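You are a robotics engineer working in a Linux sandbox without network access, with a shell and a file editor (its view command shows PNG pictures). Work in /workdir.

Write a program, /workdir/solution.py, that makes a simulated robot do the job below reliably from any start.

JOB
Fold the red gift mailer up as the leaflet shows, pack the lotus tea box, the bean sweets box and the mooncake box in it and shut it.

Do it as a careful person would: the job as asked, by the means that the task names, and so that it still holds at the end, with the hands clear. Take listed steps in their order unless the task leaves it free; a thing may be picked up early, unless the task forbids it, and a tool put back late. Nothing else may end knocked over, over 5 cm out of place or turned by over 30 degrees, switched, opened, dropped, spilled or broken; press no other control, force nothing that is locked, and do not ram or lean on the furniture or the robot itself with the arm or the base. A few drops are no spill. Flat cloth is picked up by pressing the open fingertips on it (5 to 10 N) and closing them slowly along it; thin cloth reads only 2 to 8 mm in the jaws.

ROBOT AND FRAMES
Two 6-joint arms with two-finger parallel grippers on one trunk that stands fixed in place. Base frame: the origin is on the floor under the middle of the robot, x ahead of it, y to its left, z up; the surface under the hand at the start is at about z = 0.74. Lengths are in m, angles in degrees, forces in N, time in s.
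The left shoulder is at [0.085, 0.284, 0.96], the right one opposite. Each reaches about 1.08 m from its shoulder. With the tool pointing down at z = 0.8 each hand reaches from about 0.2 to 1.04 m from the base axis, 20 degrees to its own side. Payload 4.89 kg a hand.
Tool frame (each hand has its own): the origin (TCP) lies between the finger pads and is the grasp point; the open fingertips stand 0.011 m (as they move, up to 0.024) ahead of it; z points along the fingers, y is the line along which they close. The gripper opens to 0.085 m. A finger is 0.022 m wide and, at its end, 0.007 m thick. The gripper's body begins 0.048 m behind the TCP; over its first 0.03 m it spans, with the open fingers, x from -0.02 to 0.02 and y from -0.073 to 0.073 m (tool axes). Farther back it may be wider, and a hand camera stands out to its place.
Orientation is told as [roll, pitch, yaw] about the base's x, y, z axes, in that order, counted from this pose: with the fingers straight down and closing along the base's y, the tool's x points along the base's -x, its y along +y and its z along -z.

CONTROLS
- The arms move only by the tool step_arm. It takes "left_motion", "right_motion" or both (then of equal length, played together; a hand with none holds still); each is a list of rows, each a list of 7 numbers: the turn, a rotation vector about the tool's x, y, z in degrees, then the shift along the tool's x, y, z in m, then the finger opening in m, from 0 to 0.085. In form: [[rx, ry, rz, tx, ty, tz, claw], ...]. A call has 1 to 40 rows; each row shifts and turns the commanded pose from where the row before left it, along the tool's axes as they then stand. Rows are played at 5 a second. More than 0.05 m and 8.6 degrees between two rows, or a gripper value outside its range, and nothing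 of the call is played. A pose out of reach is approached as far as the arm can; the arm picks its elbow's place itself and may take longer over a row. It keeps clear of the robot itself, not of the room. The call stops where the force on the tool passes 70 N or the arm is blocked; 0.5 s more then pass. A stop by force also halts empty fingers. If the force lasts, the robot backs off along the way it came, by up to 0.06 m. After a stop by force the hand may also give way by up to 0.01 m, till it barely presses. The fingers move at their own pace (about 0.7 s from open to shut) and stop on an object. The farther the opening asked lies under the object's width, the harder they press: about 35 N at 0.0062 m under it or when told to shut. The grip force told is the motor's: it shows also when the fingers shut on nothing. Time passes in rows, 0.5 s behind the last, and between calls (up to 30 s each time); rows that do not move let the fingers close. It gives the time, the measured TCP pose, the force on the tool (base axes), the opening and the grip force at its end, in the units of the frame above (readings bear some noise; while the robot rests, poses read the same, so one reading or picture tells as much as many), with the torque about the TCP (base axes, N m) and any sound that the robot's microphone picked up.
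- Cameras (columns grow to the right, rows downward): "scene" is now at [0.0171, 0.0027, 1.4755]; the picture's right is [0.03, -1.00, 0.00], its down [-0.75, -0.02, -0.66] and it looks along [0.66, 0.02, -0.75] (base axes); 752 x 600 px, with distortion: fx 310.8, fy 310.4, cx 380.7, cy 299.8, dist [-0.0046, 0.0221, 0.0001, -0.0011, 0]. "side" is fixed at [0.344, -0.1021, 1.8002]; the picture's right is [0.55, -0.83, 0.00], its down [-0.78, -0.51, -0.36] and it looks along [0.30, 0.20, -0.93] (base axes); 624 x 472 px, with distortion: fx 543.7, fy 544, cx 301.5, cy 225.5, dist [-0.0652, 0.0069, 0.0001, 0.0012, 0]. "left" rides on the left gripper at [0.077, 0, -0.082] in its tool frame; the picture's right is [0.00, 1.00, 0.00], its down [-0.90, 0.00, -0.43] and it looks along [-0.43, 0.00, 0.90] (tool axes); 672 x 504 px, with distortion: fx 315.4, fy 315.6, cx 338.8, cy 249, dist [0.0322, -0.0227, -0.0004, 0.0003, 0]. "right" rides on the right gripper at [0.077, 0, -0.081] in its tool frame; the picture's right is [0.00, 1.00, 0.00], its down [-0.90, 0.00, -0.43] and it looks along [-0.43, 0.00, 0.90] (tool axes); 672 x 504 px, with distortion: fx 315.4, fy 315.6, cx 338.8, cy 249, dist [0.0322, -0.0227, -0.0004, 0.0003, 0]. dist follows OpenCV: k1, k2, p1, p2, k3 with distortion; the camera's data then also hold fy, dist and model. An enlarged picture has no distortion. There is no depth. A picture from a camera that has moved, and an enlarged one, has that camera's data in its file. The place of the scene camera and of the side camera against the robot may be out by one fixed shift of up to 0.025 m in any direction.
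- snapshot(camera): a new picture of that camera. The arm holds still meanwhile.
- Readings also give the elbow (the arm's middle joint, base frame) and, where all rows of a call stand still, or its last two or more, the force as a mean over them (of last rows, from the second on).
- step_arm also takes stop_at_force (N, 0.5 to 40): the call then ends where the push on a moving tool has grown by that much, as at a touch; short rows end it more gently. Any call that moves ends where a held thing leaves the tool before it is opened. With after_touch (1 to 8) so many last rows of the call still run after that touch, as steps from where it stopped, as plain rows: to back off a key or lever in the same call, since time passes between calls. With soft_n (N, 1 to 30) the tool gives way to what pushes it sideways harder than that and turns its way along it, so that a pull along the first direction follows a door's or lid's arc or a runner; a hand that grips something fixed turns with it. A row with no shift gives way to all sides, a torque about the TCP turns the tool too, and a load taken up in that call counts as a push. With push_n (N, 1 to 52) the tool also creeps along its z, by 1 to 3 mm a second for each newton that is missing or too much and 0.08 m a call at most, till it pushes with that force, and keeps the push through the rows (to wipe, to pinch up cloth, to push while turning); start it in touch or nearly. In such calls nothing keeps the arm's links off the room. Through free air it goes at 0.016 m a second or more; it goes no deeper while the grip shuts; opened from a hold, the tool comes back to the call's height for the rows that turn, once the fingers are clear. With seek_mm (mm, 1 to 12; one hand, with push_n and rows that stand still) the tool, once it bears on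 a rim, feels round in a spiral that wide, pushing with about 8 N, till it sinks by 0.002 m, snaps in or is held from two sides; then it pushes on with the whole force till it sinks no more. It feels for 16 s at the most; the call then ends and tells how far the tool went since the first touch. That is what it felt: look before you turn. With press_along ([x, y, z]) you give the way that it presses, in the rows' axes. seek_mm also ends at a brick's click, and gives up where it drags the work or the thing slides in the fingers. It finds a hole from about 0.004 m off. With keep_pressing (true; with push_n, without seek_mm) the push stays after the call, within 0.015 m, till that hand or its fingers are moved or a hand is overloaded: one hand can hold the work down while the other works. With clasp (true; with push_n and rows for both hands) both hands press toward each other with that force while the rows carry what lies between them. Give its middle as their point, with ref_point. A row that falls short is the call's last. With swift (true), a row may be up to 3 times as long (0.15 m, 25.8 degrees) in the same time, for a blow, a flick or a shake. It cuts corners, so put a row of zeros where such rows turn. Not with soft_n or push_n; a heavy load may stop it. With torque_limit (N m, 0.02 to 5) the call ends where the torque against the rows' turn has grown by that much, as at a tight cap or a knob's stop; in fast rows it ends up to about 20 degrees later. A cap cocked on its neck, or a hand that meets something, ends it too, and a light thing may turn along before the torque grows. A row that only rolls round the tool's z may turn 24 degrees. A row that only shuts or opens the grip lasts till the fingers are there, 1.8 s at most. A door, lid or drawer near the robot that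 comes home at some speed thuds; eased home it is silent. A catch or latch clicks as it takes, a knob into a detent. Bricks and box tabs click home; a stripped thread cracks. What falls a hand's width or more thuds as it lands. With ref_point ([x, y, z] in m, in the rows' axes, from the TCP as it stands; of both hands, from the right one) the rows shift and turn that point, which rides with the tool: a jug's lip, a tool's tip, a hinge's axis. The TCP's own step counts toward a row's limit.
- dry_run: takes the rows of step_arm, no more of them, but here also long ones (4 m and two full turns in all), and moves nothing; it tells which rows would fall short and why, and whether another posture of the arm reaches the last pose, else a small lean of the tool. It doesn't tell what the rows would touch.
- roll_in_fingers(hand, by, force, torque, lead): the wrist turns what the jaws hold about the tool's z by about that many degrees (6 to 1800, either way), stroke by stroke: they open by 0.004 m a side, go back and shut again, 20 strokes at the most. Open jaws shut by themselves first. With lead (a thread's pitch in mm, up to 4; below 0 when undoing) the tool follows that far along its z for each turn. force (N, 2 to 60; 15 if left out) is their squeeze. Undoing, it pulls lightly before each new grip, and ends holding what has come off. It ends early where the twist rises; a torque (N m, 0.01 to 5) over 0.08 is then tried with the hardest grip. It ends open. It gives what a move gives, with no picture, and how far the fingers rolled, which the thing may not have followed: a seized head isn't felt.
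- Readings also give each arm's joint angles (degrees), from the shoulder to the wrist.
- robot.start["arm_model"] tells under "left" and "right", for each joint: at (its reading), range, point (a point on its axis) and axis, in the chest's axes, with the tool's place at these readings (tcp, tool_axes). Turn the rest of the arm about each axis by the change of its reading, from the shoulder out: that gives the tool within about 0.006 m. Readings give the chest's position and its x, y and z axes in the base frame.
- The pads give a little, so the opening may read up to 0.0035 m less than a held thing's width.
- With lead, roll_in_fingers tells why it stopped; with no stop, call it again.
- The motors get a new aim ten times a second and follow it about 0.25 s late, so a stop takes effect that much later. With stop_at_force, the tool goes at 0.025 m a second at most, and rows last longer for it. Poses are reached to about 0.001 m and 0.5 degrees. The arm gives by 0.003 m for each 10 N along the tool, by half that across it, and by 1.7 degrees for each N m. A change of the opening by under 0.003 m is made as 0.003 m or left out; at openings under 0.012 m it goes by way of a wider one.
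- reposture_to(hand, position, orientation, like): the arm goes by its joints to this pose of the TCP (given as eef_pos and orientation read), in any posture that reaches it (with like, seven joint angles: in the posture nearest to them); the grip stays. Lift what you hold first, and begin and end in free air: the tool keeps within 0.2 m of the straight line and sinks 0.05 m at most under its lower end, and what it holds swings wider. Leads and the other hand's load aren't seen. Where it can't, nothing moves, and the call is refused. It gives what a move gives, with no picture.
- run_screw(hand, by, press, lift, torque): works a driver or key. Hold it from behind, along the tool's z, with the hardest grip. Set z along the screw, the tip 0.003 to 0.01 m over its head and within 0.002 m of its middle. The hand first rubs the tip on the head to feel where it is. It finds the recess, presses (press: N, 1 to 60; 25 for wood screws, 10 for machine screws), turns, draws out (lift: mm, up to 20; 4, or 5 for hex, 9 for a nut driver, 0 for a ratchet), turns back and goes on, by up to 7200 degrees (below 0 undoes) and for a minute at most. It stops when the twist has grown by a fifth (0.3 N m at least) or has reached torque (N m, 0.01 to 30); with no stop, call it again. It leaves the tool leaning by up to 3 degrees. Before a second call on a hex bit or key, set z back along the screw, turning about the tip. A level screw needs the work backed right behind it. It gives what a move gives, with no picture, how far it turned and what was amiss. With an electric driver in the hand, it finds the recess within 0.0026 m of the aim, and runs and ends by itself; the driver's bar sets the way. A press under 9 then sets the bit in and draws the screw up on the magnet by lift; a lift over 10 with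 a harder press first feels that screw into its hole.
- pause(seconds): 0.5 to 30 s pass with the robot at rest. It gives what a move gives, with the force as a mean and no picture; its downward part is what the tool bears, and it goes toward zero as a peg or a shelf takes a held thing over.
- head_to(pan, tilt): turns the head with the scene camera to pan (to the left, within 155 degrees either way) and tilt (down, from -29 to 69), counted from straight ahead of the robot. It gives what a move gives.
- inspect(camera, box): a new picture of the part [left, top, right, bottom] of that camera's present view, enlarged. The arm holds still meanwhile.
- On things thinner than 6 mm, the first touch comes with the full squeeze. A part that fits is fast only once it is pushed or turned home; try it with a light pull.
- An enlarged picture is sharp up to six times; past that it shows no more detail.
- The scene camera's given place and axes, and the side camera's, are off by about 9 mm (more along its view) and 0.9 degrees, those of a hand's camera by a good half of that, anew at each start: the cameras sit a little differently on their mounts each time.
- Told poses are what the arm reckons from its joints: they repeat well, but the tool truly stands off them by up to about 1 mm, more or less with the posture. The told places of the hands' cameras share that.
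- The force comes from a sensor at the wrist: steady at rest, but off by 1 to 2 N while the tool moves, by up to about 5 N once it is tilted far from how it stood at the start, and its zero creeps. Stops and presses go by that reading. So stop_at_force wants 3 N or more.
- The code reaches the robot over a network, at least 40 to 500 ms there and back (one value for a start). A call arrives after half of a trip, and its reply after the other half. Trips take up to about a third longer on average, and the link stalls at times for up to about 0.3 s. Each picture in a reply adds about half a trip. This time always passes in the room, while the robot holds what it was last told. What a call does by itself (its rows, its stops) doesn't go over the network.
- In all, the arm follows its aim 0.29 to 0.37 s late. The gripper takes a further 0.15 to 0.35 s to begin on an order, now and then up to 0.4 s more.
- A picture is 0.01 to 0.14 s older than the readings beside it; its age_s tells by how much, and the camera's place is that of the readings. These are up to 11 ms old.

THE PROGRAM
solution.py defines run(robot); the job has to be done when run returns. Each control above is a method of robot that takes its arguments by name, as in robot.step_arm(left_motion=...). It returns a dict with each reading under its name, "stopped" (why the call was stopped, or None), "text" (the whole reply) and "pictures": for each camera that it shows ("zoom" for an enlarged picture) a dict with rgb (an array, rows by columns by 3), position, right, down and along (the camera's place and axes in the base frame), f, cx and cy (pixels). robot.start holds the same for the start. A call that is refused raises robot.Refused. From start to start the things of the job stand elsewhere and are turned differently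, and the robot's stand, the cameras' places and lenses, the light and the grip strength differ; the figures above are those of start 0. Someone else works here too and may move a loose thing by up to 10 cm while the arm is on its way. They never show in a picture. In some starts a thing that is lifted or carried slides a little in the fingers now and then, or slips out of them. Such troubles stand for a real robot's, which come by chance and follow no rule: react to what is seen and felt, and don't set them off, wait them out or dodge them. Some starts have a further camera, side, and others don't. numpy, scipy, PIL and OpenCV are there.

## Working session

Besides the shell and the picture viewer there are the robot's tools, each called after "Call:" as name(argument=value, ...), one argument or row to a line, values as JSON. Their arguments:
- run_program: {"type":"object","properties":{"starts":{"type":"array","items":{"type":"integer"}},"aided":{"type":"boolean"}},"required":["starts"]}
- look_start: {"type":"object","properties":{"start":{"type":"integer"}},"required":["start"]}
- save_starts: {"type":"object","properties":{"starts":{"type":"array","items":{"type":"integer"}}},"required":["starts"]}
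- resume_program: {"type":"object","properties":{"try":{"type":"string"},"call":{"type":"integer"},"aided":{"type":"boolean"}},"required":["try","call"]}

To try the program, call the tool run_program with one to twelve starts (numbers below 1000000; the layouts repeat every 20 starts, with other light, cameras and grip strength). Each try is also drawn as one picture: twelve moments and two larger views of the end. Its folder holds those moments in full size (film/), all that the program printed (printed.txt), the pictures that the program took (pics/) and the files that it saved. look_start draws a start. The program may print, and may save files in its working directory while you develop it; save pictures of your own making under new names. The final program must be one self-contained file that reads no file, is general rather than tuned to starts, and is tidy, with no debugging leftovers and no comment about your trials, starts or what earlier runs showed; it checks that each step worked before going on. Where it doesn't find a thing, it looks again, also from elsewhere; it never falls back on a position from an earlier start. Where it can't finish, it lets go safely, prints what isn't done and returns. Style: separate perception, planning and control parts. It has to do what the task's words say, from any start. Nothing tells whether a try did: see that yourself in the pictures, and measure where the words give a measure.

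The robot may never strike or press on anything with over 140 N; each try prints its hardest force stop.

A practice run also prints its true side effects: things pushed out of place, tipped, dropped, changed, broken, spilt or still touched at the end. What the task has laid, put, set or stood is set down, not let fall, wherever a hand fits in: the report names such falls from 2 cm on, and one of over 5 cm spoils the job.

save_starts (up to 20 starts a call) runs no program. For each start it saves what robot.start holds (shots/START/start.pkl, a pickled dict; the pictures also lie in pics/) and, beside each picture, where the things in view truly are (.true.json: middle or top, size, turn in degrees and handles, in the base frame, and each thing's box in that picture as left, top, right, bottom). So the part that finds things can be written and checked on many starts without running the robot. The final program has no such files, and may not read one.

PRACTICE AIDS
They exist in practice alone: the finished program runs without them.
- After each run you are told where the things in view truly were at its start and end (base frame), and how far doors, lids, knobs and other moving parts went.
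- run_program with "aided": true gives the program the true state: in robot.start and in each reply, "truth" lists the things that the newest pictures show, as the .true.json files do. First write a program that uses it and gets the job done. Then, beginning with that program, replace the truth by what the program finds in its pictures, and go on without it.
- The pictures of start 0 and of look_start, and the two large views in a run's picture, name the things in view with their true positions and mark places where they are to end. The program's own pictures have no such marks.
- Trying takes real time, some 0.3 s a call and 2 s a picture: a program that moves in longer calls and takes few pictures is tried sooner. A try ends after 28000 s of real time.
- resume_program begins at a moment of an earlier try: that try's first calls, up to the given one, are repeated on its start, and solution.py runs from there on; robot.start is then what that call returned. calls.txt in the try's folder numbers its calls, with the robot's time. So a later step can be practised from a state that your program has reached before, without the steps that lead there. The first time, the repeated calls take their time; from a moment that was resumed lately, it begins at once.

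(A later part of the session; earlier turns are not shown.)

```bash
cd /workdir; for s in 25 27 38 22; do echo "== $s"; cut -c1-190 runs/023_start$s/log.txt; done; for s in 23 35; do echo "== $s";  cut -c1-150 runs/023_start$s/log.txt | head -14; done
```

```text
== 25
  calib True [-0.8 -0.5 -0.2] edge 329.2 -90.3
#10 t10 mailer: True F1 @479,139,149  
#44 t56 boxes out of: True F2 @479,139,149  l:-319,438,10,31 b:82,-278,9,31 m:161,-157,11,-21
#100 t147 back wall: True F19 @405,4,-90 bw76 tf2 
#112 t174 front wall: True F16 @407,3,-91 fw79 bw74 
#135 t220 right ears: True F18 @591,0,-89 rfe84 fw74 rbe80 
#149 t256 left ears: True F14 @592,-1,-90 lbe80 lfe88 
#182 t325 right wall ove: True F13 @592,-1,-90 rfe90 fw89 bw88 row90 rwt80 riw99 rbe90 
#207 t362 left wall over: True F10 @593,-3,-91 lbe90 liw99 lwt80 low90  stopped in row 1 (left hand): the held thing left the tool; the commanded pose is now the measured one
  box lotu none
#236 t404 lotus tea box: False F2 @593,-5,-91  l:49,2,13,-1 b:-423,-48,9,1 m:-358,-177,11,39
  box lotu none
  box lotu none
  box lotu none
  box lotu none
#253 t419 lotus tea box: False F2 @593,-5,-91  l:49,2,13,-1 b:-423,-48,9,1 m:-358,-177,11,39
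  box lotu none
  box lotu none
  box lotu none
  box lotu none
#270 t433 lotus tea box: False F2 @593,-5,-91  l:49,2,13,-1 b:-423,-48,9,1 m:-358,-177,11,39
  box lotu none
  box lotu none
  box lotu none
  box lotu none
#287 t448 lotus tea box: False F2 @593,-5,-91  l:49,2,13,-1 b:-423,-48,9,1 m:-358,-177,11,39
left to do 7
== 27
  calib True [-0.7 -1.5 -0. ] edge 430.3 -90.1
#10 t12 mailer: True F2 @576,24,-36  
#29 t42 boxes out of: True F2 @576,24,-36  l:199,-354,10,36 b:-56,464,9,-38 m:-192,275,11,-44
#61 t106 back wall: True F20 @506,3,-90 tf2 bw76 
#73 t136 front wall: True F19 @508,3,-91 fw79 
#96 t188 right ears: True F18 @586,1,-89 rfe84 fw76 rbe81 bw74 
#111 t228 left ears: True F18 @586,1,-90 lfe85 lbe81 
  look True 0.76 [-1.6 -0.1] 0.1 row89(90) rwt84(80) riw97(99) rfe180(90) rbe108
#144 t307 right wall ove: False F19 @586,0,-90 rfe90 fw91 row90 rwt80 riw99 rbe90 bw88 
#177 t371 right wall ove: True F28 @589,1,-90 rwt92 riw88  stopped in row 1 (right hand): the held thing left the tool; the commanded pose is now the measured one stopped in row 3 (right han
#180 t380 left wall over: X F3 @589,0,-90   stops so far: 1, the hardest at 70 N stopped in row 9 (left hand): the force on the tool passed its limit at 70 N (the readings are from after the
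Could not roll the left wall over its ears: a move was cut short: stopped in row 9 (left hand): the force on the tool passed its limit at 70 N (the readings are from after the stop); the com
#209 t431 left wall over: True F8 @588,0,-90 rwt90 lfe90 lbe90 low90 lwt80 liw99  stops so far: 1, the hardest at 70 N
#238 t480 lotus tea box: True F3 @588,-3,-90  l:48,-1,13,-1 b:-435,215,9,16 m:-401,-7,11,9 stops so far: 1, the hardest at 70 N
The bean sweets box slipped out of the fingers.
#279 t554 bean sweets bo: True F3 @588,-1,-90  l:49,-1,13,-1 b:-51,0,12,1 m:-399,-7,11,9 stops so far: 1, the hardest at 70 N stopped in row 9 (left hand): the held thing left the tool; the 
  box moon none
  box moon none
  box moon none
  box moon none
  box moon none
  box moon none
#317 t611 mooncake box: X F3 @588,-1,-90  l:49,-1,13,-1 b:-51,0,12,1 m:-2,2,14,0 stops so far: 1, the hardest at 70 N
Could not pack the mooncake box: the mooncake box is not in sight
  box moon none
  box moon none
  box moon none
  box moon none
  box moon none
#341 t642 mooncake box: X F3 @588,-1,-90  l:49,-1,13,-1 b:-51,0,12,1 m:-2,2,14,0 stops so far: 1, the hardest at 70 N
Could not pack the mooncake box: the mooncake box is not in sight
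  box moon none
  box moon none
  box moon none
  box moon none
  box moon none
#365 t674 mooncake box: X F3 @588,-1,-90  l:49,-1,13,-1 b:-51,0,12,1 m:-2,2,14,0 stops so far: 1, the hardest at 70 N
Could not pack the mooncake box: the mooncake box is not in sight
  box moon none
  box moon none
  box moon none
  box moon none
  box moon none
#389 t706 mooncake box: X F3 @588,-1,-90  l:49,-1,13,-1 b:-51,0,12,1 m:-2,2,14,0 stops so far: 1, the hardest at 70 N
Could not pack the mooncake box: the mooncake box is not in sight
left to do 5
== 38
  calib True [0.  0.5 0.1] edge 380.7 -90.3
#10 t10 mailer: True F2 @619,-25,-83  
#42 t56 boxes out of: True F4 @619,-25,-83  l:352,-115,10,20 b:-419,56,9,-7 m:-383,192,11,-7
#74 t110 back wall: True F21 @456,0,-90 bw76 tf2 
#86 t137 front wall: True F19 @458,1,-90 fw79 bw74 
#108 t183 right ears: True F16 @589,-1,-89 rfe86 fw74 rbe80 
#122 t217 left ears: True F15 @590,-1,-90 lfe85 lbe80 
  look False 0.08 [128.3  40.6] 0.5 row0(52) rwt0(56) riw0(48) rfe86(86) rbe80(80) fw75(80) lfe85(69)
  look False 0.08 [128.3  40.6] 0.5 row0(52) rwt0(56) riw0(48) rfe86(86) rbe80(80) fw75(80) lfe85(69)
#160 t284 right wall ove: X F18 @461,-42,-91 tilt77 row52 rwt56 riw48 fw80 bw87 lfe69  stopped in row 1 (right hand): the held thing left the tool; the commanded pose is now the measured one
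Could not roll the right wall over its ears: the mailer cannot be made out
  look False 0.02 [128.3  40.6] 0.5 fw75(80) lfe85(69) row0(52) rwt0(56) riw0(48)
  look False 0.04 [128.3  40.6] 0.5 fw75(80) lfe85(69) row0(52) rwt0(56) riw0(48)
STOP the mailer cannot be made out
left to do 9
== 22
  calib True [ 0.4 -0.5  1. ] edge 431.0 -90.3
#10 t11 mailer: True F1 @616,-14,84  
#55 t86 boxes out of: True F2 @616,-14,84  l:-345,-230,10,6 b:403,-74,9,6 m:382,124,11,6 stopped in row 4 (left hand): the force on the tool changed by as much as was asked; the commanded po
#113 t189 back wall: True F17 @505,1,-90 bw76 tf2 
#125 t218 front wall: True F18 @507,1,-91 fw79 
#147 t266 right ears: True F15 @584,0,-90 fw74 rbe82 rfe86 bw73 
#162 t304 left ears: True F16 @585,0,-90 lfe87 lbe81 
  look False 0.03 [139.  44.] -3.6 row0(52) rwt0(57) riw0(43) rfe87(86) rbe82(82) fw74(80) lfe87(70)
  look False 0.09 [139.  44.] -3.6 row0(52) rwt0(57) riw0(43) rfe87(86) rbe82(82) fw74(80) lfe87(70)
#199 t380 right wall ove: X F18 @446,-45,-87 tilt76 lfe70 riw43 rwt57 fw80 row52 bw82  stopped in row 1 (right hand): the held thing left the tool; the commanded pose is now the measured one
Could not roll the right wall over its ears: the mailer cannot be made out
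  look False 0.02 [139.  44.] -3.6 fw74(80) lfe87(70) row0(52) rwt0(57) riw0(43)
  look False 0.05 [139.  44.] -3.6 fw74(80) lfe87(70) row0(52) rwt0(57) riw0(43)
STOP the mailer cannot be made out
left to do 9
== 23
  calib True [ 0.3 -0.8 -1.3] edge 532.0 -90.2
#10 t11 mailer: True F2 @767,-94,11  
#42 t64 boxes out of: True F2 @767,-94,11  l:-197,-294,10,-11 b:139,475,9,-11 m:291,329,11,-20
#91 t155 back wall: True F19 @606,2,-90 tf2 bw76  stopped in row 2 (left hand): the held thing left the tool; the commanded pose is now the measured o
#103 t184 front wall: True F17 @608,2,-91 fw80 
#117 t221 right ears: True F18 @609,2,-90 fw74 rbe80 rfe85 
#131 t258 left ears: True F16 @610,2,-90 lfe86 lbe84 fw76 bw73 
  look False 0.05 [66.7 -3.9] 17.5 row0(52) rwt0(57) riw0(38) rfe86(85) rbe80(80) fw76(81) lfe86(69)
  look False 0.05 [66.7 -3.9] 17.5 row0(52) rwt0(57) riw0(38) rfe86(85) rbe80(80) fw76(81) lfe86(69)
#167 t331 right wall ove: X F16 @543,5,-108 tilt66 lfe69 fw81 bw88 row52 rwt57 riw38 
Could not roll the right wall over its ears: the mailer cannot be made out
  look False 0.05 [66.7 -3.9] 17.5 fw76(81) lfe86(69) row0(52) rwt0(57) riw0(38)
  look False 0.16 [66.7 -3.9] 17.5 fw76(81) lfe86(69) row0(52) rwt0(57) riw0(38)
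STOP the mailer cannot be made out
== 35
  calib True [-0.7 -1.   2.5] edge 381.4 -90.2
#10 t10 mailer: True F3 @702,-42,100  
#29 t35 boxes out of: True F3 @702,-42,100  l:-295,277,10,-10 b:380,-89,9,14 m:421,187,11,-31
#99 t146 back wall: True F19 @455,2,-90 bw76 tf2 
#119 t184 front wall: True F13 @461,1,-91 bw74 fw78 
#142 t232 right ears: True F18 @588,0,-89 rbe81 rfe84 fw74 
#157 t269 left ears: True F17 @589,0,-90 lbe82 bw72 lfe84 
  look False 0.09 [108.6  20. ] -3.7 row0(51) rwt0(56) riw0(46) rfe85(84) rbe81(81) fw71(80) lfe84(68)
  look False 0.09 [108.6  20. ] -3.7 row0(51) rwt0(56) riw0(46) rfe85(84) rbe81(81) fw71(80) lfe84(68)
#193 t337 right wall ove: X F16 @479,-21,-86 tilt77 riw46 bw88 rwt56 lfe68 row51 fw80 
Could not roll the right wall over its ears: the mailer cannot be made out
  look False 0.02 [108.6  20. ] -3.7 fw71(80) lfe84(68) row0(51) rwt0(56) riw0(46)
  look False 0.04 [108.6  20. ] -3.7 fw71(80) lfe84(68) row0(51) rwt0(56) riw0(46)
STOP the mailer cannot be made out
```

```bash
cd /workdir; ls; ls runs | tail -12; wc -l src/*.py; cat src/f_job.py
```

```text
dev
pics
runs
shots
solution.py
src
start0
020_start18
021_start18
022_start22
022_start24
022_start25
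022_start31
023_start22
023_start23
023_start25
023_start27
023_start35
023_start38
  154 src/a_head.py
   98 src/b_model.py
  416 src/c_vision.py
  189 src/d_plan.py
  127 src/e_control.py
  492 src/f_job.py
 1476 total


# ----------------------------------------------------------------------- job

class Job:
    """The steps of the job.  Each begins and ends with the hands standing by, and tells whether it worked."""

    def __init__(self, robot):
        self.robot, self.arms, self.sight = robot, Arms(robot), Sight(robot)
        self.overview = []       # pictures of the whole table
        self.load = None         # the hand that holds a box, and the pose in which it took it
        self.to_do = [
            ("find the mailer", self.survey),
            ("move the boxes out of the way", self.clear_space),
            ("fold up the back wall", self.raise_back_wall),
            ("fold up the front wall", self.raise_front_wall),
            ("fold in the right ears", partial(self.fold_ears, RIGHT)),
            ("fold in the left ears", partial(self.fold_ears, LEFT)),
            ("roll the right wall over its ears", partial(self.roll_side, RIGHT)),
            ("roll the left wall over its ears", partial(self.roll_side, LEFT)),
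            (f"pack the {LOTUS}", partial(self.pack_at_side, LOTUS, RIGHT)),
            (f"pack the {BEAN}", partial(self.pack_at_side, BEAN, LEFT)),
            (f"pack the {MOONCAKE}", partial(self.pack_between, MOONCAKE)),
            ("fold in the left wing", partial(self.fold_wing, LEFT)),
            ("fold in the right wing", partial(self.fold_wing, RIGHT)),
            ("fold in the tuck flap", self.crease_tuck),
            ("shut the lid", self.shut_lid)]

    def work(self):
        while self.to_do:
            for _ in range(4):
                try:
                    if self.to_do[0][1]():
                        break
                except Trouble as trouble:
                    print(f"Could not {self.to_do[0][0]}: {trouble}")
                    self.let_go()
                    if self.overview:
                        self.look()
            else:
                return
            self.to_do.pop(0)

    def let_go(self):
        """Put back what is held, and draw both hands back and up."""
        arms = self.arms
        if self.load:
            hand, pose = self.load
            high = shifted(pose, z=100)
            arms.move({hand: [shifted(arms.aim[hand], z=max(high[2] - arms.aim[hand][2], 0)), high]})
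            self.set_down(hand, pose)
        for hand in HAND_NAME:
            loose = opened(arms.aim[hand], min(arms.aim[hand][6] + 12, 85))
            back = shifted(loose, *tool_axes(loose)[:, 2] * -45)
            rise = self.sight.state["z"] + 170 - back[2]
            if rise > -45:
                arms.move({hand: [loose] * 3 + [back, shifted(back, z=max(rise, 0))]}, step=25)

    # -- looking

    def both_to(self, frame, pose):
        self.arms.go({hand: frame.seen_from(hand)(pose) for hand in HAND_NAME})

    def stand_by(self, higher=0):
        frame = Frame(self.sight.mailer().origin, self.sight.table.yaw)
        self.both_to(frame, shifted(STAND_BY, x=higher / 2, z=higher))
        self.arms.trim()

    def look(self, expected=None):
        for higher in (0, 90):
            self.stand_by(higher)
            if self.sight.look(expected or {}):
                return
        raise Trouble("the mailer cannot be made out")

    def survey(self):
        sight = self.sight
        for pan, tilt in ((0, 58), (20, 45), (-20, 45)):
            if sight.glance():
                break
            self.robot.head_to(pan=pan, tilt=tilt)
        else:
            raise Trouble("the table's edge is not in sight")
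        x, y, _ = sight.table.local(sight.mailer().point((0, 40, 0)))
        frame, pictures = Frame(sight.table.point((x, 0, 0)), sight.table.yaw), []
        for pose in (pose_at((170, max(y - 30, 160), 200), -90, (25, 0), 85),
                     pose_at((150, np.clip(y, 110, 150), 170), 0, (8, 0), 85)):
            self.both_to(frame, pose)
            pictures += sight.hand_pictures()
        self.arms.trim()
        if not sight.calibrate(pictures):
            return False
        self.overview = pictures + self.look_round(380, 110)
        return True

    def look_round(self, x, y):
        self.both_to(self.sight.table, pose_at((x, y, 260), -90, gap=85))
        return self.sight.hand_pictures()

    def look_inside(self, hand, *names):
        """The named boxes as they lie in the mailer; None for one that does not."""
        self.arms.go({hand: self.sight.mailer()(OVER_FLOOR)})
        pictures = [self.sight.picture(HAND_NAME[hand])]
        boxes = [self.sight.find_box(name, pictures) for name in names]
        return [box if box and self.sight.inside(box) else None for box in boxes]

    def search_box(self, name):
        for x, y in ((380, 110), (210, 110), (450, 250), (230, 260)):
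            box = self.sight.find_box(name, self.look_round(x, y))
            if box:
                return box
        self.stand_by()
        box, = self.look_inside(RIGHT, name)
        if not box:
            raise Trouble(f"the {name} is not in sight")
        return box

    # -- boxes

    def hand_for(self, box):
        return RIGHT if self.sight.table.local(box.origin)[0] > 0 else LEFT

    def pick(self, name, height=5):
        """Take hold of a box once two looks agree on it.  Returns the hand, or None if the box lies packed."""
        arms, sight = self.arms, self.sight
        before = None
        for _ in range(10):
            box = sight.boxes.get(name) or self.search_box(name)
            if sight.inside(box):
                return None
            hand = self.hand_for(box)
            pose = grasp(hand, box, height)
            ready = opened(pose, min(box.size[0] + 30, 85))
            if not (before and box.agrees_with(before)):
                self.travel(hand, with_gap(shifted(pose, z=70), 85))
                before = box
                if not sight.find_box(name, [sight.picture(HAND_NAME[hand])]):
                    arms.go({hand: shifted(arms.aim[hand], z=110)})
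                continue
            before = None
            if not box.lies_flat():
                self.lay_flat(hand, box)
                continue
            arms.go({hand: [shifted(ready, z=45), shifted(ready, z=28)]})
            if not arms.move({hand: ready}, step=5, stop_at_force=7):
                arms.grip(hand, box.size[0] + 6)
                arms.grip(hand, pose[6])
                if arms.holds(hand, box.size[0]):
                    self.load = hand, pose
                    return hand
            arms.grip(hand, ready[6])
            arms.go({hand: shifted(arms.aim[hand], z=70)})
        raise Trouble(f"the {name} cannot be grasped")

    def travel(self, hand, pose):
        """Go to a pose over the table, coming down on it from above if the way is long."""
        now = self.arms.aim[hand]
        if np.linalg.norm((pose - now)[:2]) < 70:
            return self.arms.go({hand: pose})
        level = self.sight.state["z"] + 120
        self.arms.go({hand: [shifted(p, z=max(level - p[2], 0)) for p in (now, pose)] + [pose]})

    def lay_flat(self, hand, box):
        """Tip over a box that stands on an edge, toward the robot."""
        way = box.axes[:, 0] * -np.sign(box.axes[0, 0])
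        touch = with_gap(grasp(hand, box, box.size[2] - 6), 0)
        start, end = (shifted(touch, *way * by) for by in (-box.size[0] / 2 - 20, 0.5 * box.size[2]))
        self.arms.go({hand: [shifted(start, z=45), start]})
        self.arms.go({hand: [end, shifted(end, z=60)]}, step=10)

    def carry(self, name, hand, path):
        """Carry the held box along the path; False if it gets lost on the way."""
        why = self.arms.move({hand: path}, step=30, carrying=True)
        if self.arms.holds(hand, BOX_SIZE[name][0]):
            if why:
                raise Trouble(f"a move was cut short: {why}")
            return True
        print(f"The {name} slipped out of the fingers.")
        self.load = self.sight.boxes[name] = None
        self.arms.go({hand: opened(shifted(self.arms.aim[hand], z=60), 85)})
        return False

    def lower(self, hand, pose):
        """Feel down to the pose; returns how far above it the hand was stopped."""
        self.arms.move({hand: shifted(pose, z=8)}, step=5, carrying=True, stop_at_force=5)
        if self.arms.aim[hand][2] < pose[2] + 9:
            self.arms.move({hand: pose}, step=2, carrying=True, stop_at_force=5)
        return self.arms.aim[hand][2] - pose[2]

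    def release(self, hand):
        self.arms.grip(hand, self.arms.aim[hand][6] + 10)
        self.load = None
        self.arms.go({hand: [shifted(self.arms.aim[hand], z=rise) for rise in (20, 75)]})

    def set_down(self, hand, pose):
        self.lower(hand, shifted(pose, z=-0.5))
        self.release(hand)

    def clear_space(self):
        sight = self.sight
        for name in BOX_SIZE:
            if name not in sight.boxes:
                sight.find_box(name, self.overview)
        for name in BOX_SIZE:
            for _ in range(4):
                box = sight.boxes[name] or self.search_box(name)
                if not in_the_way(box.origin, sight.state, sight.table):
                    break
                self.park(name)
            else:
                return False
        self.look_round(300, 110)
        self.look()
        return True

    def park(self, name):
        sight = self.sight
        hand = self.pick(name)
        others = [box for key, box in sight.boxes.items() if box and key != name]
        spots = parking_spots(sight.boxes[name], others, sight.state, sight.table)
        spot = next((spot for spot in spots if any(bare(picture, spot, 60) for picture in self.overview)), None)
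        if spot is None:
            raise Trouble(f"there is no free place for the {name}")
        pose = self.load[1]
        place = regrasped(pose, spot + (0, 0, 5), 180)
        if self.carry(name, hand, [shifted(pose, z=40), shifted(place, z=40), shifted(place, z=15)]):
            self.set_down(hand, place)
            self.arms.go({hand: opened(self.arms.aim[hand], 85)})
            sight.find_box(name, [sight.picture(HAND_NAME[hand])])

    def put_in(self, name, x, height, above_floor=0):
        """Bring a box into the mailer at x, gripped `height` above its underside."""
        arms, sight = self.arms, self.sight
        for _ in range(4):
            hand = self.pick(name, height)
            if hand is None:
                return
            pose, f = self.load[1], sight.mailer()
            place = regrasped(pose, f.point((x, 2, CARD + height + above_floor)), f.yaw - 90)
            beside = regrasped(pose, f.point((240 * hand, -20, 100)), f.yaw - 90)
            arms.go({-hand: f.seen_from(-hand)(STAND_BY)})
            if not self.carry(name, hand, [shifted(pose, z=45), beside, shifted(place, z=beside[2] - place[2])]):
                continue
            for aside in (0, 3, -3):
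                short = self.lower(hand, shifted(place, *f.axes[:, 0] * aside))
                if short < 6 or not arms.holds(hand, BOX_SIZE[name][0]):
                    break
                arms.go({hand: shifted(arms.aim[hand], z=8)}, step=8)
            if short > 28:
                raise Trouble(f"the {name} does not go in")
            self.release(hand)
            if self.look_inside(hand, name)[0]:
                return self.look()
            self.look()

    def pack_at_side(self, name, side):
        """Set a box down near the middle, where the hand has room, and push it to its side."""
        arms, width = self.arms, BOX_SIZE[name][0]
        self.put_in(name, side * (44.5 - width / 2), 5)
        fist = FIST
        for _ in range(3):
            box, = self.look_inside(side, name)
            if not box:
                break
            f = self.sight.mailer().seen_from(side)
            x, y, _ = f.local(box.origin)
            reach = f.local(box.corners())[:, 0].max()
            if reach > OUTER_FACE - 2.5:
                break
            start = pose_at((x - width / 2 - FIST - 3.5, y, CARD + 5), -90)
            end = pose_at((OUTER_FACE - width - fist, y, CARD + 5), -90)
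            arms.go({side: f([shifted(start, z=70), shifted(start, z=28)])})
            if self.lower(side, f(start)) < 5:
                arms.go({side: f(end)}, step=6)
                fist -= 2
            arms.go({side: [shifted(arms.aim[side], *f.axes @ (-3, 0, rise)) for rise in (0, 60)]})
        self.look()
        return box is not None

    def pack_between(self, name):
        """Lower the last box into the slot between the others, as far as the fingers go."""
        self.stand_by()
        right, left = self.look_inside(LEFT, LOTUS, BEAN)
        f = self.sight.mailer()
        if not (right and left):
            return False
        slot = f.local(right.corners())[:, 0].min(), f.local(left.corners())[:, 0].max()
        self.stand_by()
        self.put_in(name, np.clip(np.mean(slot), -20, 20), 11, above_floor=10.5)
        packed = all(self.look_inside(LEFT, *BOX_SIZE))
        self.look()
        return packed

    # -- folding

    def drag_to(self, goal, within):
        """Drag the card with two fingertips till it lies at the goal, `within` so much along its y."""
        arms, sight = self.arms, self.sight
        for _ in range(12):
            x, y, _ = goal.local(sight.mailer().origin)
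            if abs(x) < 15 and abs(y) < within and abs(wrap(sight.mailer().yaw - goal.yaw)) < 2.5:
                return
            place = next_place(sight.mailer(), sight.table, goal)
            paths = drag_stroke(sight.mailer(), sight.table, place)
            arms.go({hand: [shifted(path[0], z=z) for z in (100, 25, 3)] for hand, path in paths.items()})
            arms.press({hand: path[0] for hand, path in paths.items()}, 11)
            arms.go({hand: [shifted(pose, z=arms.aim[hand][2] - path[0][2]) for pose in path[1:]]
                     for hand, path in paths.items()}, step=15)
            arms.go({hand: [shifted(arms.aim[hand], z=z) for z in (15, 100)] for hand in paths})
            sight.expect_at(place)
            self.look()
        raise Trouble("the card does not follow the fingers")

    def raise_back_wall(self):
        self.drag_to(edge_place(self.sight.table), 3)
        arms, f = self.arms, self.sight.mailer()
        hold, aside = pressing(-30, 12, 180, (-15, -15)), pressing(-150, -26, 180, (-28, 0), 34)
        arms.go({LEFT: f([levering(120), levering(12)]),
                 RIGHT: f([shifted(under_lid(10, 110), z=120), under_lid(10, 110)])})
        arms.go({LEFT: f(levering(-6))}, step=6)
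        arms.go({RIGHT: f(under_lid(10))}, step=20)
        arms.go({LEFT: f([levering(z) for z in (-2, 2, 25)] + [shifted(hold, z=z) for z in (30, 12, 3)])})
        arms.press({LEFT: f(hold)}, 18)
        arms.go({RIGHT: f([under_lid(a) for a in (*steps(10, 80, 9), *steps(80, 36, 11))])})
        arms.go({LEFT: f([shifted(hold, z=20), shifted(aside, z=20), shifted(aside, z=3)])})
        arms.press({LEFT: f(aside)}, 18)
        arms.go({RIGHT: f([under_lid(a) for a in steps(36, 146, 9)])})
        arms.wait(4)
        arms.go({RIGHT: f([under_lid(a) for a in steps(146, 70, 10)] + [under_lid(70, 190)])})
        arms.go({LEFT: f(shifted(aside, z=40))})
        self.look({"back wall": 72})
        return self.sight.angle("back wall") > 60

    def raise_front_wall(self):
        self.drag_to(edge_place(self.sight.table), 4)
        arms, f = self.arms, self.sight.mailer()
        hold, start, end = pressing(28, 12, -90, (35, 0)), under_front_wall(-22, 56), under_front_wall(70)
        arms.go({LEFT: f([shifted(start, y=-42, z=120), shifted(start, y=-42, z=40), shifted(start, y=-14), start]),
                 RIGHT: f([shifted(hold, x=60, y=-20, z=150), shifted(hold, z=30), shifted(hold, z=3)])})
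        arms.press({RIGHT: f(hold)}, 18)
        for first, last in ((-22, 20), (20, 60), (60, 140)):
            arms.go({LEFT: f([under_front_wall(a, blend(a, (-22, 56), (60, 50))) for a in steps(first, last, 8)])})
        arms.wait(4)
        arms.go({LEFT: f([under_front_wall(a) for a in steps(140, 70, 10)] + [shifted(end, z=60)])})
        arms.go({LEFT: f(shifted(end, x=-60, z=90)), RIGHT: f([shifted(hold, z=30), shifted(hold, x=40, z=100)])})
        self.look({"front wall": 76})
        return self.sight.angle("front wall") > 60

    def fold_ears(self, side):
        arms, sight = self.arms, self.sight
        self.drag_to(work_place(sight.table), 15)
        f, hold = sight.mailer().seen_from(side), pressing(-25, 0, 180, (-28, -3))
        ears = {end: f"{SIDE_NAME[side]} {wall} ear" for end, wall in ((-1, "front"), (1, "back"))}
        arms.go({-side: f([shifted(hold, x=-40, y=-20, z=110), shifted(hold, z=30), shifted(hold, z=3)]),
                 side: f(pose_at((190, -100, 130), -90, (45, 0)))})
        arms.press({-side: f(hold)}, 18)
        for end, ear in ears.items():
            if sight.angle(ear) > 68:
                continue
            push = partial(behind_ear, end, sight.angle(PANELS[ear].parent))
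            arms.go({side: f([shifted(push(-28), x=60, z=70), push(-28)])})
            arms.go({side: f([push(a) for a in steps(-28, 146, 12)])})
            arms.wait(3)
            arms.go({side: f([push(a) for a in steps(146, 62, 17)]
                             + [shifted(push(62), x=25, y=end * 8, z=25), shifted(push(62), x=80, z=80)])})
        arms.go({-side: f([shifted(hold, z=30), shifted(hold, x=-40, y=-20, z=110)])})
        self.look(dict.fromkeys(ears.values(), 83))
        return all(sight.angle(ear) > 68 for ear in ears.values())

    def stand_walls_upright(self, side):
        """Press both ears of one side down, which rights the front and the back wall."""
        arms, f = self.arms, self.sight.mailer().seen_from(side)
        leans = np.array([90 - self.sight.angle(wall) for wall in ("front wall", "back wall")])
        arms.go({side: f([shifted(on_ears(leans), x=20, z=70), shifted(on_ears(leans), z=8)])})
        arms.press({side: f(on_ears(leans))}, 10)
        depth = f(on_ears(leans))[2] - arms.aim[side][2]
        for share in (0.8, 0.6, 0.4, 0.25, 0.1):
            arms.go({side: f(shifted(on_ears(leans * share), z=-depth))}, step=5)

    def roll_side(self, side):
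        arms, sight = self.arms, self.sight
        f, pinch, start = sight.mailer().seen_from(side), pinching_far_side(), under_side(8)
        ready, clicks = with_gap(pinch, 30), arms.clicks
        if not sight.fixed:
            self.stand_walls_upright(side)
        arms.go({-side: f([shifted(ready, y=-40, z=110), shifted(ready, y=-24, z=60), ready])})
        arms.go({-side: f(pinch)})
        arms.go({side: [shifted(arms.aim[side], z=25),
                        *f([shifted(start, x=34, z=90), shifted(start, x=34, z=20), shifted(start, x=32)])]})
        arms.go({-side: f([pinching_far_side(3), pinching_far_side(6)])}, step=8)
        arms.go({side: f(start)}, step=15)
        arms.go({side: f([under_side(a) for a in (14, 20, 26, 32)]),
                 -side: f([pinching_far_side(tilt) for tilt in (4, 2, 0, 0)])})
        for first, last in ((32, 60), (60, 90)):
            arms.go({side: f([under_side(a) for a in steps(first, last, 6)])})
        for first, last in ((105, 120), (120, 150), (150, 180), (180, 200), (200, 220)):
            arms.go({side: f([over_side(a) for a in steps(first, last, 10)])})
            if abs(arms.force(side)[2]) > 25:
                raise Trouble("the inner wall is caught")
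        for pose in squeezing_side():
            arms.go({side: f(pose)}, step=10)
        free = pose_at((86, 0, 22), -90, gap=30)
        arms.go({side: f([free, free, shifted(free, z=60), shifted(free, x=30, y=-30, z=110)]),
                 -side: f([ready, ready, shifted(ready, y=-24, z=60), shifted(ready, x=-30, y=-40, z=110)])})
        parts = {"outer wall": 90, "wall top": 83, "inner wall": 97, "front ear": 90, "back ear": 90}
        angles = {f"{SIDE_NAME[side]} {part}": angle for part, angle in parts.items()}
        if arms.clicks == clicks:
            self.look(angles)
            return False
        sight.lock(angles)
        self.look({"front wall": 87, "back wall": 86})
        return True

    def hold_front_wall(self, hand):
        """Pinch the front wall, and return the path on which the hand lets go of it."""
        f = self.sight.mailer().seen_from(-hand)
        pinch = pose_at((28, -HALF_DEPTH, 40), 180, (-30, 0))
        ready = with_gap(pinch, 22)
        way_in = [shifted(ready, x=-110, y=-15, z=105), shifted(ready, x=-26, z=45), ready]
        self.arms.go({hand: f(way_in)})
        self.arms.go({hand: f([pinch] * 4 + [shifted(pinch, z=-3)])})
        return f([ready] + way_in[::-1])

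    def fold_wing(self, side):
        arms, f, wing = self.arms, self.sight.mailer().seen_from(side), f"{SIDE_NAME[side]} lid wing"
        peak = WING_PEAK if self.sight.angle(wing) < 60 else 164
        away, start = self.hold_front_wall(-side), behind_wing(-25)
        arms.go({side: f([pose_at((200, -20, 150), 0, (45, 0)), shifted(start, x=70, z=30),
                          shifted(start, x=35, z=15), start])})
        for first, last in ((-25, 30), (30, 90), (90, 125), (125, peak)):
            arms.go({side: f([behind_wing(a) for a in steps(first, last, 8)])})
        arms.wait(4)
        arms.go({side: f([behind_wing(a) for a in steps(peak, 75, 10)]
                         + [shifted(behind_wing(75), x=50, z=30), pose_at((180, -40, 170), 0, (40, 0), 44)])})
        arms.go({-side: away})
        self.look({wing: 90, "lid": self.sight.angle("lid")})
        return self.sight.angle(wing) > 86

    def crease_tuck(self):
        arms, f = self.arms, self.sight.mailer()
        away = self.hold_front_wall(LEFT)
        arms.go({RIGHT: f([pose_at((150, -20, 270), 0, (25, 0), 40), holding_tuck(0, 40, 60), holding_tuck(0, 40)])})
        arms.go({RIGHT: f(holding_tuck(0))})
        arms.go({RIGHT: f([holding_tuck(a) for a in steps(0, 84, 6)])})
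        arms.wait(2)
        arms.go({RIGHT: f([holding_tuck(a) for a in steps(84, 46, 7)] + [holding_tuck(46, 30)] * 3
                          + [holding_tuck(46, 30, 50), pose_at((170, -60, 240), -45, (25, 0), 60)])})
        arms.go({LEFT: away})
        self.look({"tuck flap": 45, "lid": self.sight.angle("lid")})
        return self.sight.angle("tuck flap") > 30

    def shut_lid(self):
        arms, sight, f = self.arms, self.sight, self.sight.mailer()
        start, rest = sight.angle("back wall") + sight.angle("lid") - 90, sight.angle("tuck flap")
        start, touch = min(start, 60), on_tuck(min(start, 60), rest)
        arms.go({RIGHT: f([pose_at((150, -30, max(touch[2] + 60, 200)), -30, (12, 0), 46), shifted(touch, y=10, z=60),
                           shifted(touch, z=6)]),
                 LEFT: f([pose_at((-200, -20, 140), 150, (-42, 0)), shifted(BACKSTOP, x=-190, y=25, z=70),
                          shifted(BACKSTOP, y=20)])})
        for first, last in ((0, 0.22), (0.22, 0.44), (0.44, 0.66), (0.66, 0.84), (0.84, 1)):
            shares = steps(first, last, 0.022)
            arms.go({RIGHT: f([on_tuck(blend(u, (0, start), (1, 69)),
                                       blend(u, (0, rest), (0.2, 70), (0.35, 100), (0.65, TUCK_PEAK))) for u in shares]),
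                     LEFT: f([shifted(BACKSTOP, y=blend(u, (0.14, 20), (0.29, 0))) for u in shares])}, step=8)
            if np.linalg.norm(arms.force(RIGHT)) > 16:
                raise Trouble("the lid is caught")
        for lid, gap in ((72, 52), (75, 58), (78, 64)):
            arms.go({RIGHT: f(on_lid(lid, gap))})
        for first, last in ((78, 84), (84, 90), (90, LID_PEAK)):
            arms.go({RIGHT: f([on_lid(a, 64) for a in steps(first, last, 2)])}, step=8)
        arms.wait(LID_DWELL)
        arms.go({RIGHT: f([on_lid(a, 64) for a in steps(LID_PEAK, 78, 4)] + [shifted(on_lid(78, 64), x=20, z=60)]),
                 LEFT: f([shifted(BACKSTOP, y=14, z=5)])}, step=10)
        arms.go({LEFT: f([shifted(BACKSTOP, x=-60, y=24, z=70), shifted(BACKSTOP, x=-170, z=110)])})
        self.look({"lid": 90, "tuck flap": 90})
        return sight.angle("lid") > 84


WING_PEAK, TUCK_PEAK, LID_PEAK, LID_DWELL = 156, 112, 95, 3


def run(robot):
    job = Job(robot)
    try:
        job.work()
    except (Trouble, robot.Refused) as trouble:
        print(f"Stopped: {trouble}")
        job.let_go()
    if job.to_do:
        print("Not done: " + ", ".join(what for what, _ in job.to_do))
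    else:
        print("The mailer is folded, packed and shut.")
```

```bash
cd /workdir; cat src/d_plan.py
```

```text
# ------------------------------------------------------------------ planning
#
# Poses at the mailer are planned in its own frame and for its right side.  Card springs
# back by about a third, so each crease is folded well past the angle that it is to keep.

DOWN = np.array([0.0, 0.0, -1.0])
STAND_BY = pose_at((170, -60, 170), -90, (25, 0), 85)
OVER_FLOOR = pose_at((0, -10, 100), -90, gap=85)
DRAG_PIVOT = (0, 10, 0)
OVERHANG = 42                # of the front wall over the table's edge, where a finger gets under it
OUTER_FACE = 72              # of the packed boxes, which leaves the lid's wings room beside them
FIST = 12                    # half the thickness of the shut fingers, at a box's height
REACH_CENTRE = {LEFT: np.array([85, 420]), RIGHT: np.array([85, -420])}


def pressing(x, y, camera, lean, gap=0):
    return pose_pushing((x, y, CARD), DOWN, camera, lean, gap)


def edge_place(table):
    """Where the mailer's front wall stands out over the table's edge."""
    return Frame(table.point((0, HALF_DEPTH + HEIGHT - OVERHANG, 0)), table.yaw)


def work_place(table):
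    """Where both hands get at the mailer from all sides."""
    return Frame(table.point((0, max(80, 578 - table.origin[0]), 0)), table.yaw)


def next_place(mailer, table, goal):
    """The goal or, while the blank has far to turn, a place on the way that keeps it near the edge."""
    def far_end(yaw):
        return max((panel.outline @ turn_z(yaw - table.yaw)[1]).max() for panel in PANELS.values())

    error = wrap(goal.yaw - mailer.yaw)
    if abs(error) < 40:
        return goal
    yaw = mailer.yaw + np.clip(error, -55, 55)
    x, y, _ = table.local(mailer.origin)
    depth = 430 - max(far_end(yaw), far_end(mailer.yaw))
    return Frame(table.point((0, depth, 0)), mailer.yaw if y > depth + 70 or abs(x) > 60 else yaw)


def drag_stroke(mailer, table, goal):
    """The paths of the two fingertips that drag the card to the goal, allowing for their slip."""
    first = table.yaw + np.clip(wrap(mailer.yaw - table.yaw), -35, 35)
    error = wrap(goal.yaw - mailer.yaw)
    if abs(wrap(mailer.yaw - table.yaw)) > 35:
        first = table.yaw - 0.6 * error
    start, end = mailer.point(DRAG_PIVOT), goal.point(DRAG_PIVOT)
    frames = [Frame(start + 1.12 * (end - start) * u, first + 1.2 * error * u) for u in steps(0, 1, 0.125)]
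    return {hand: [f.seen_from(hand)(pressing(110, 0, -90, (15, 0))) for f in frames] for hand in HAND_NAME}


def in_the_way(points, state, table, margin=0):
    """Which boxes standing at the points the blank or the folding hands would run into."""
    middle = table.point((0, 200, 0))
    way = table.point((0, 150, 0))[:2] - (state["x"], state["y"])
    swept = [covers({**state, "x": state["x"] + u * way[0], "y": state["y"] + u * way[1]}, points, 50 + margin)
             for u in steps(0, 1, 0.2)]
    return np.any(swept, 0) | (np.linalg.norm((points - middle)[..., :2], axis=-1) < 360 + margin)


def parking_spots(box, others, state, table):
    """Places out of the way on the box's side of the table, the nearest first."""
    side = np.sign(table.local(box.origin)[0])
    spots = table.point([(side * x, y, 0) for x in steps(380, 580, 20) for y in steps(100, 400, 20)])
    free = ~in_the_way(spots, state, table, 30) & (spots[:, 0] < 820)
    for other in others:
        free &= np.linalg.norm(spots - other.origin, axis=1) > 125
    return sorted(spots[free], key=lambda spot: np.linalg.norm(spot - box.origin))


def reaching(hand, point, camera, gap):
    """A pose from above, leaning about the fingers' closing line as far as the arm's reach asks."""
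    out = point[:2] - REACH_CENTRE[hand]
    side = np.array([cos(camera), sin(camera)])
    share = side @ out / np.linalg.norm(out)
    lean = np.clip((np.linalg.norm(out) + 0.2 * (point[2] - 740) - 855) / 4.3 / max(abs(share), 0.5), 0, 25)
    return pose_at(point, camera, -np.sign(share) * lean * side, gap)


def grasp(hand, box, height):
    """The pose that holds a box by its long sides, with the fingertips `height` above its underside."""
    camera = box.yaw + 90 + box.symmetry * round((90 + 15 * hand - box.yaw) / box.symmetry)
    return reaching(hand, box.point((0, 0, height)), camera, box.size[0] - 3.3)


def regrasped(pose, spot, camera):
    """The pose that stands the box held in `pose` on another spot, with the camera turned to `camera`."""
    return pose_at(spot, camera, turn_z(camera - pose[3])[:2, :2] @ pose[4:6], pose[6])


def levering(z):
    """On the overhanging front wall: pressed down, it lifts the lid's end off the table."""
    return pose_pushing((-30, -106, z), DOWN, 180, (-15, 0))


def under_lid(angle, x=54, r=203):
    way = np.array([0, -sin(angle), cos(angle)])
    point = np.array([x, HALF_DEPTH + r * cos(angle), CARD / 2 + r * sin(angle)])
    return pose_pushing(point, way, 190, blend(angle, (30, (68, 14)), (100, (50, 0)), (146, (48, 14))))


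def under_front_wall(angle, r=50):
    way = np.array([0, sin(angle), cos(angle)])
    point = np.array([-24, -HALF_DEPTH - r * cos(angle), CARD / 2 + r * sin(angle)]) - way * CARD / 2
    lean = blend(angle, (20, (-12, -35)), (90, (-25, -12)))
    return pose_with_finger(point, (0, -1, 0), 180, lean, blend(angle, (20, 60), (70, 34)))


def behind_ear(end, wall, angle, r=38):
    """`end` is -1 for the front ear and 1 for the back one, and `wall` the angle of its wall."""
    way = np.array([-sin(angle), -end * cos(angle), 0])
    crease = np.array([90, end * (HALF_DEPTH + 22 * cos(wall)), 16])
    point = crease + [r * cos(angle), -end * r * sin(angle), 0] - way * CARD / 2
    return pose_pushing(point, way, -90, blend(angle, (-5, (48, 0)), (45, (40, -22 * (end > 0)))))


def on_ears(leans):
    """A fingertip on each ear's upper edge, with the front and the back wall leaning out by `leans`."""
    y = HALF_DEPTH + 56.6 * sin(leans) - 32 * cos(leans)
    z = CARD / 2 + 56.6 * cos(leans) + 32 * sin(leans)
    return pose_at((92, (y[1] - y[0]) / 2, z.mean()), 0, (0, 0), y.sum() - 2 * FINGER_THICKNESS)


def pinching_far_side(tilt=0):
    """Holding the other side's ears or wall, with the mailer tilted up about that side's foot."""
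    return swung(pose_at((-90, 7, 16), -90, (0, -22)), np.array([-HALF_WIDTH, 0, 0]), (0, -1, 0), tilt)


def under_side(angle):
    r = blend(angle, (0, 119), (20, 112), (90, 106))
    way = np.array([-sin(angle), 0, cos(angle)])
    point = np.array([HALF_WIDTH + r * cos(angle), 0, CARD / 2 + r * sin(angle)]) - way * CARD / 2
    return pose_pushing(point, way, -90, (blend(angle, (20, 56), (90, 35)), 0), blend(angle, (40, 0), (90, 60)))


def over_side(angle, r=41):
    """The inner finger rolls the inner wall over the ears, while the outer one comes down outside."""
    way = np.array([-sin(angle), 0, cos(angle)])
    point = np.array([HALF_WIDTH - 5 + r * cos(angle), 0, HEIGHT + 3 + r * sin(angle)]) - way * CARD / 2
    pose = pose_with_finger(point, (-1, 0, 0), -90, (blend(angle, (90, 35), (180, 8), (215, 0)), 0), 60)
    across = tool_axes(pose)[:, 1]
    return shifted(pose, *across * np.sign(across[0]) * blend(angle, (150, 7), (190, 0)))


def squeezing_side():
    """Jaws that close on the double wall and press it down, till its tabs click into the floor."""
    return [pose_at((min(HALF_WIDTH + 1.5 - gap / 2, 89.85), 0, z), -90, gap=gap)
            for gap, z in ((45, 28), (32, 25), (20, 25), (12, 24), (8, 22), (8, 19), (4, 17))]


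def behind_wing(angle, r=31):
    """One fingertip sweeps the wing round, while the other goes behind the lid to back it."""
    crease = np.array([82, HALF_DEPTH + 3, 102])
    way = np.array([-sin(angle), -cos(angle), 0])
    give = blend(angle, (-10, 0), (20, 16), (55, 16), (95, 6), (125, 0))     # of the lid, pulled forward
    point = crease + [r * cos(angle), -r * sin(angle) - give, 0] - way * CARD / 2
    front = pose_touching(point, way, (0, -1, 0), 0, (55, 0))[1]
    gap = blend(angle, (30, 0), (70, 1)) * (crease[1] + CARD / 2 + blend(angle, (110, 8), (140, 0)) - front)
    return pose_touching(point, way, (0, -1, 0), 0, (55, 0), max(gap, 0))


def holding_tuck(angle, gap=0, back=0):
    crease = np.array([0, HALF_DEPTH + 4, CARD / 2 + 172.8])
    pose = pose_at(crease + (22 + back * sin(25), 0, 30 + back * cos(25)), 0, (25, 0), gap)
    return swung(pose, crease, (1, 0, 0), angle)


LID_HINGE = np.array([0, HALF_DEPTH, CARD / 2 + 63.1])
BACKSTOP = pose_pushing((0, HALF_DEPTH - 1.5, 45), (0, -1, 0), 135, (-40, 28))


def on_tuck(lid, tuck, r=30):
    """The front fingertip on the tuck flap, which it keeps bent in while it brings the lid down."""
    way = -turn((1, 0, 0), lid + tuck)[:, 1]
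    point = LID_HINGE + turn((1, 0, 0), lid) @ (0, 0, 109.7) + turn((1, 0, 0), lid + tuck) @ (0, CARD / 2, r)
    give = blend(tuck, (60, 0), (100, 3.5))                                  # of the arms and the back wall
    return pose_touching(point + (0, give, 0), way, (0, -1, 0), 0, (0, -blend(lid, (15, 0), (69, 22))), 46)


def on_lid(lid, gap):
    """The rear fingertip on the lid."""
    point = LID_HINGE + turn((1, 0, 0), lid) @ (0, CARD / 2, 66)
    lean = (0, -blend(lid, (72, 18), (78, 5)))
    return pose_touching(point, -turn((1, 0, 0), lid)[:, 1], (0, 1, 0), 0, lean, gap)
```

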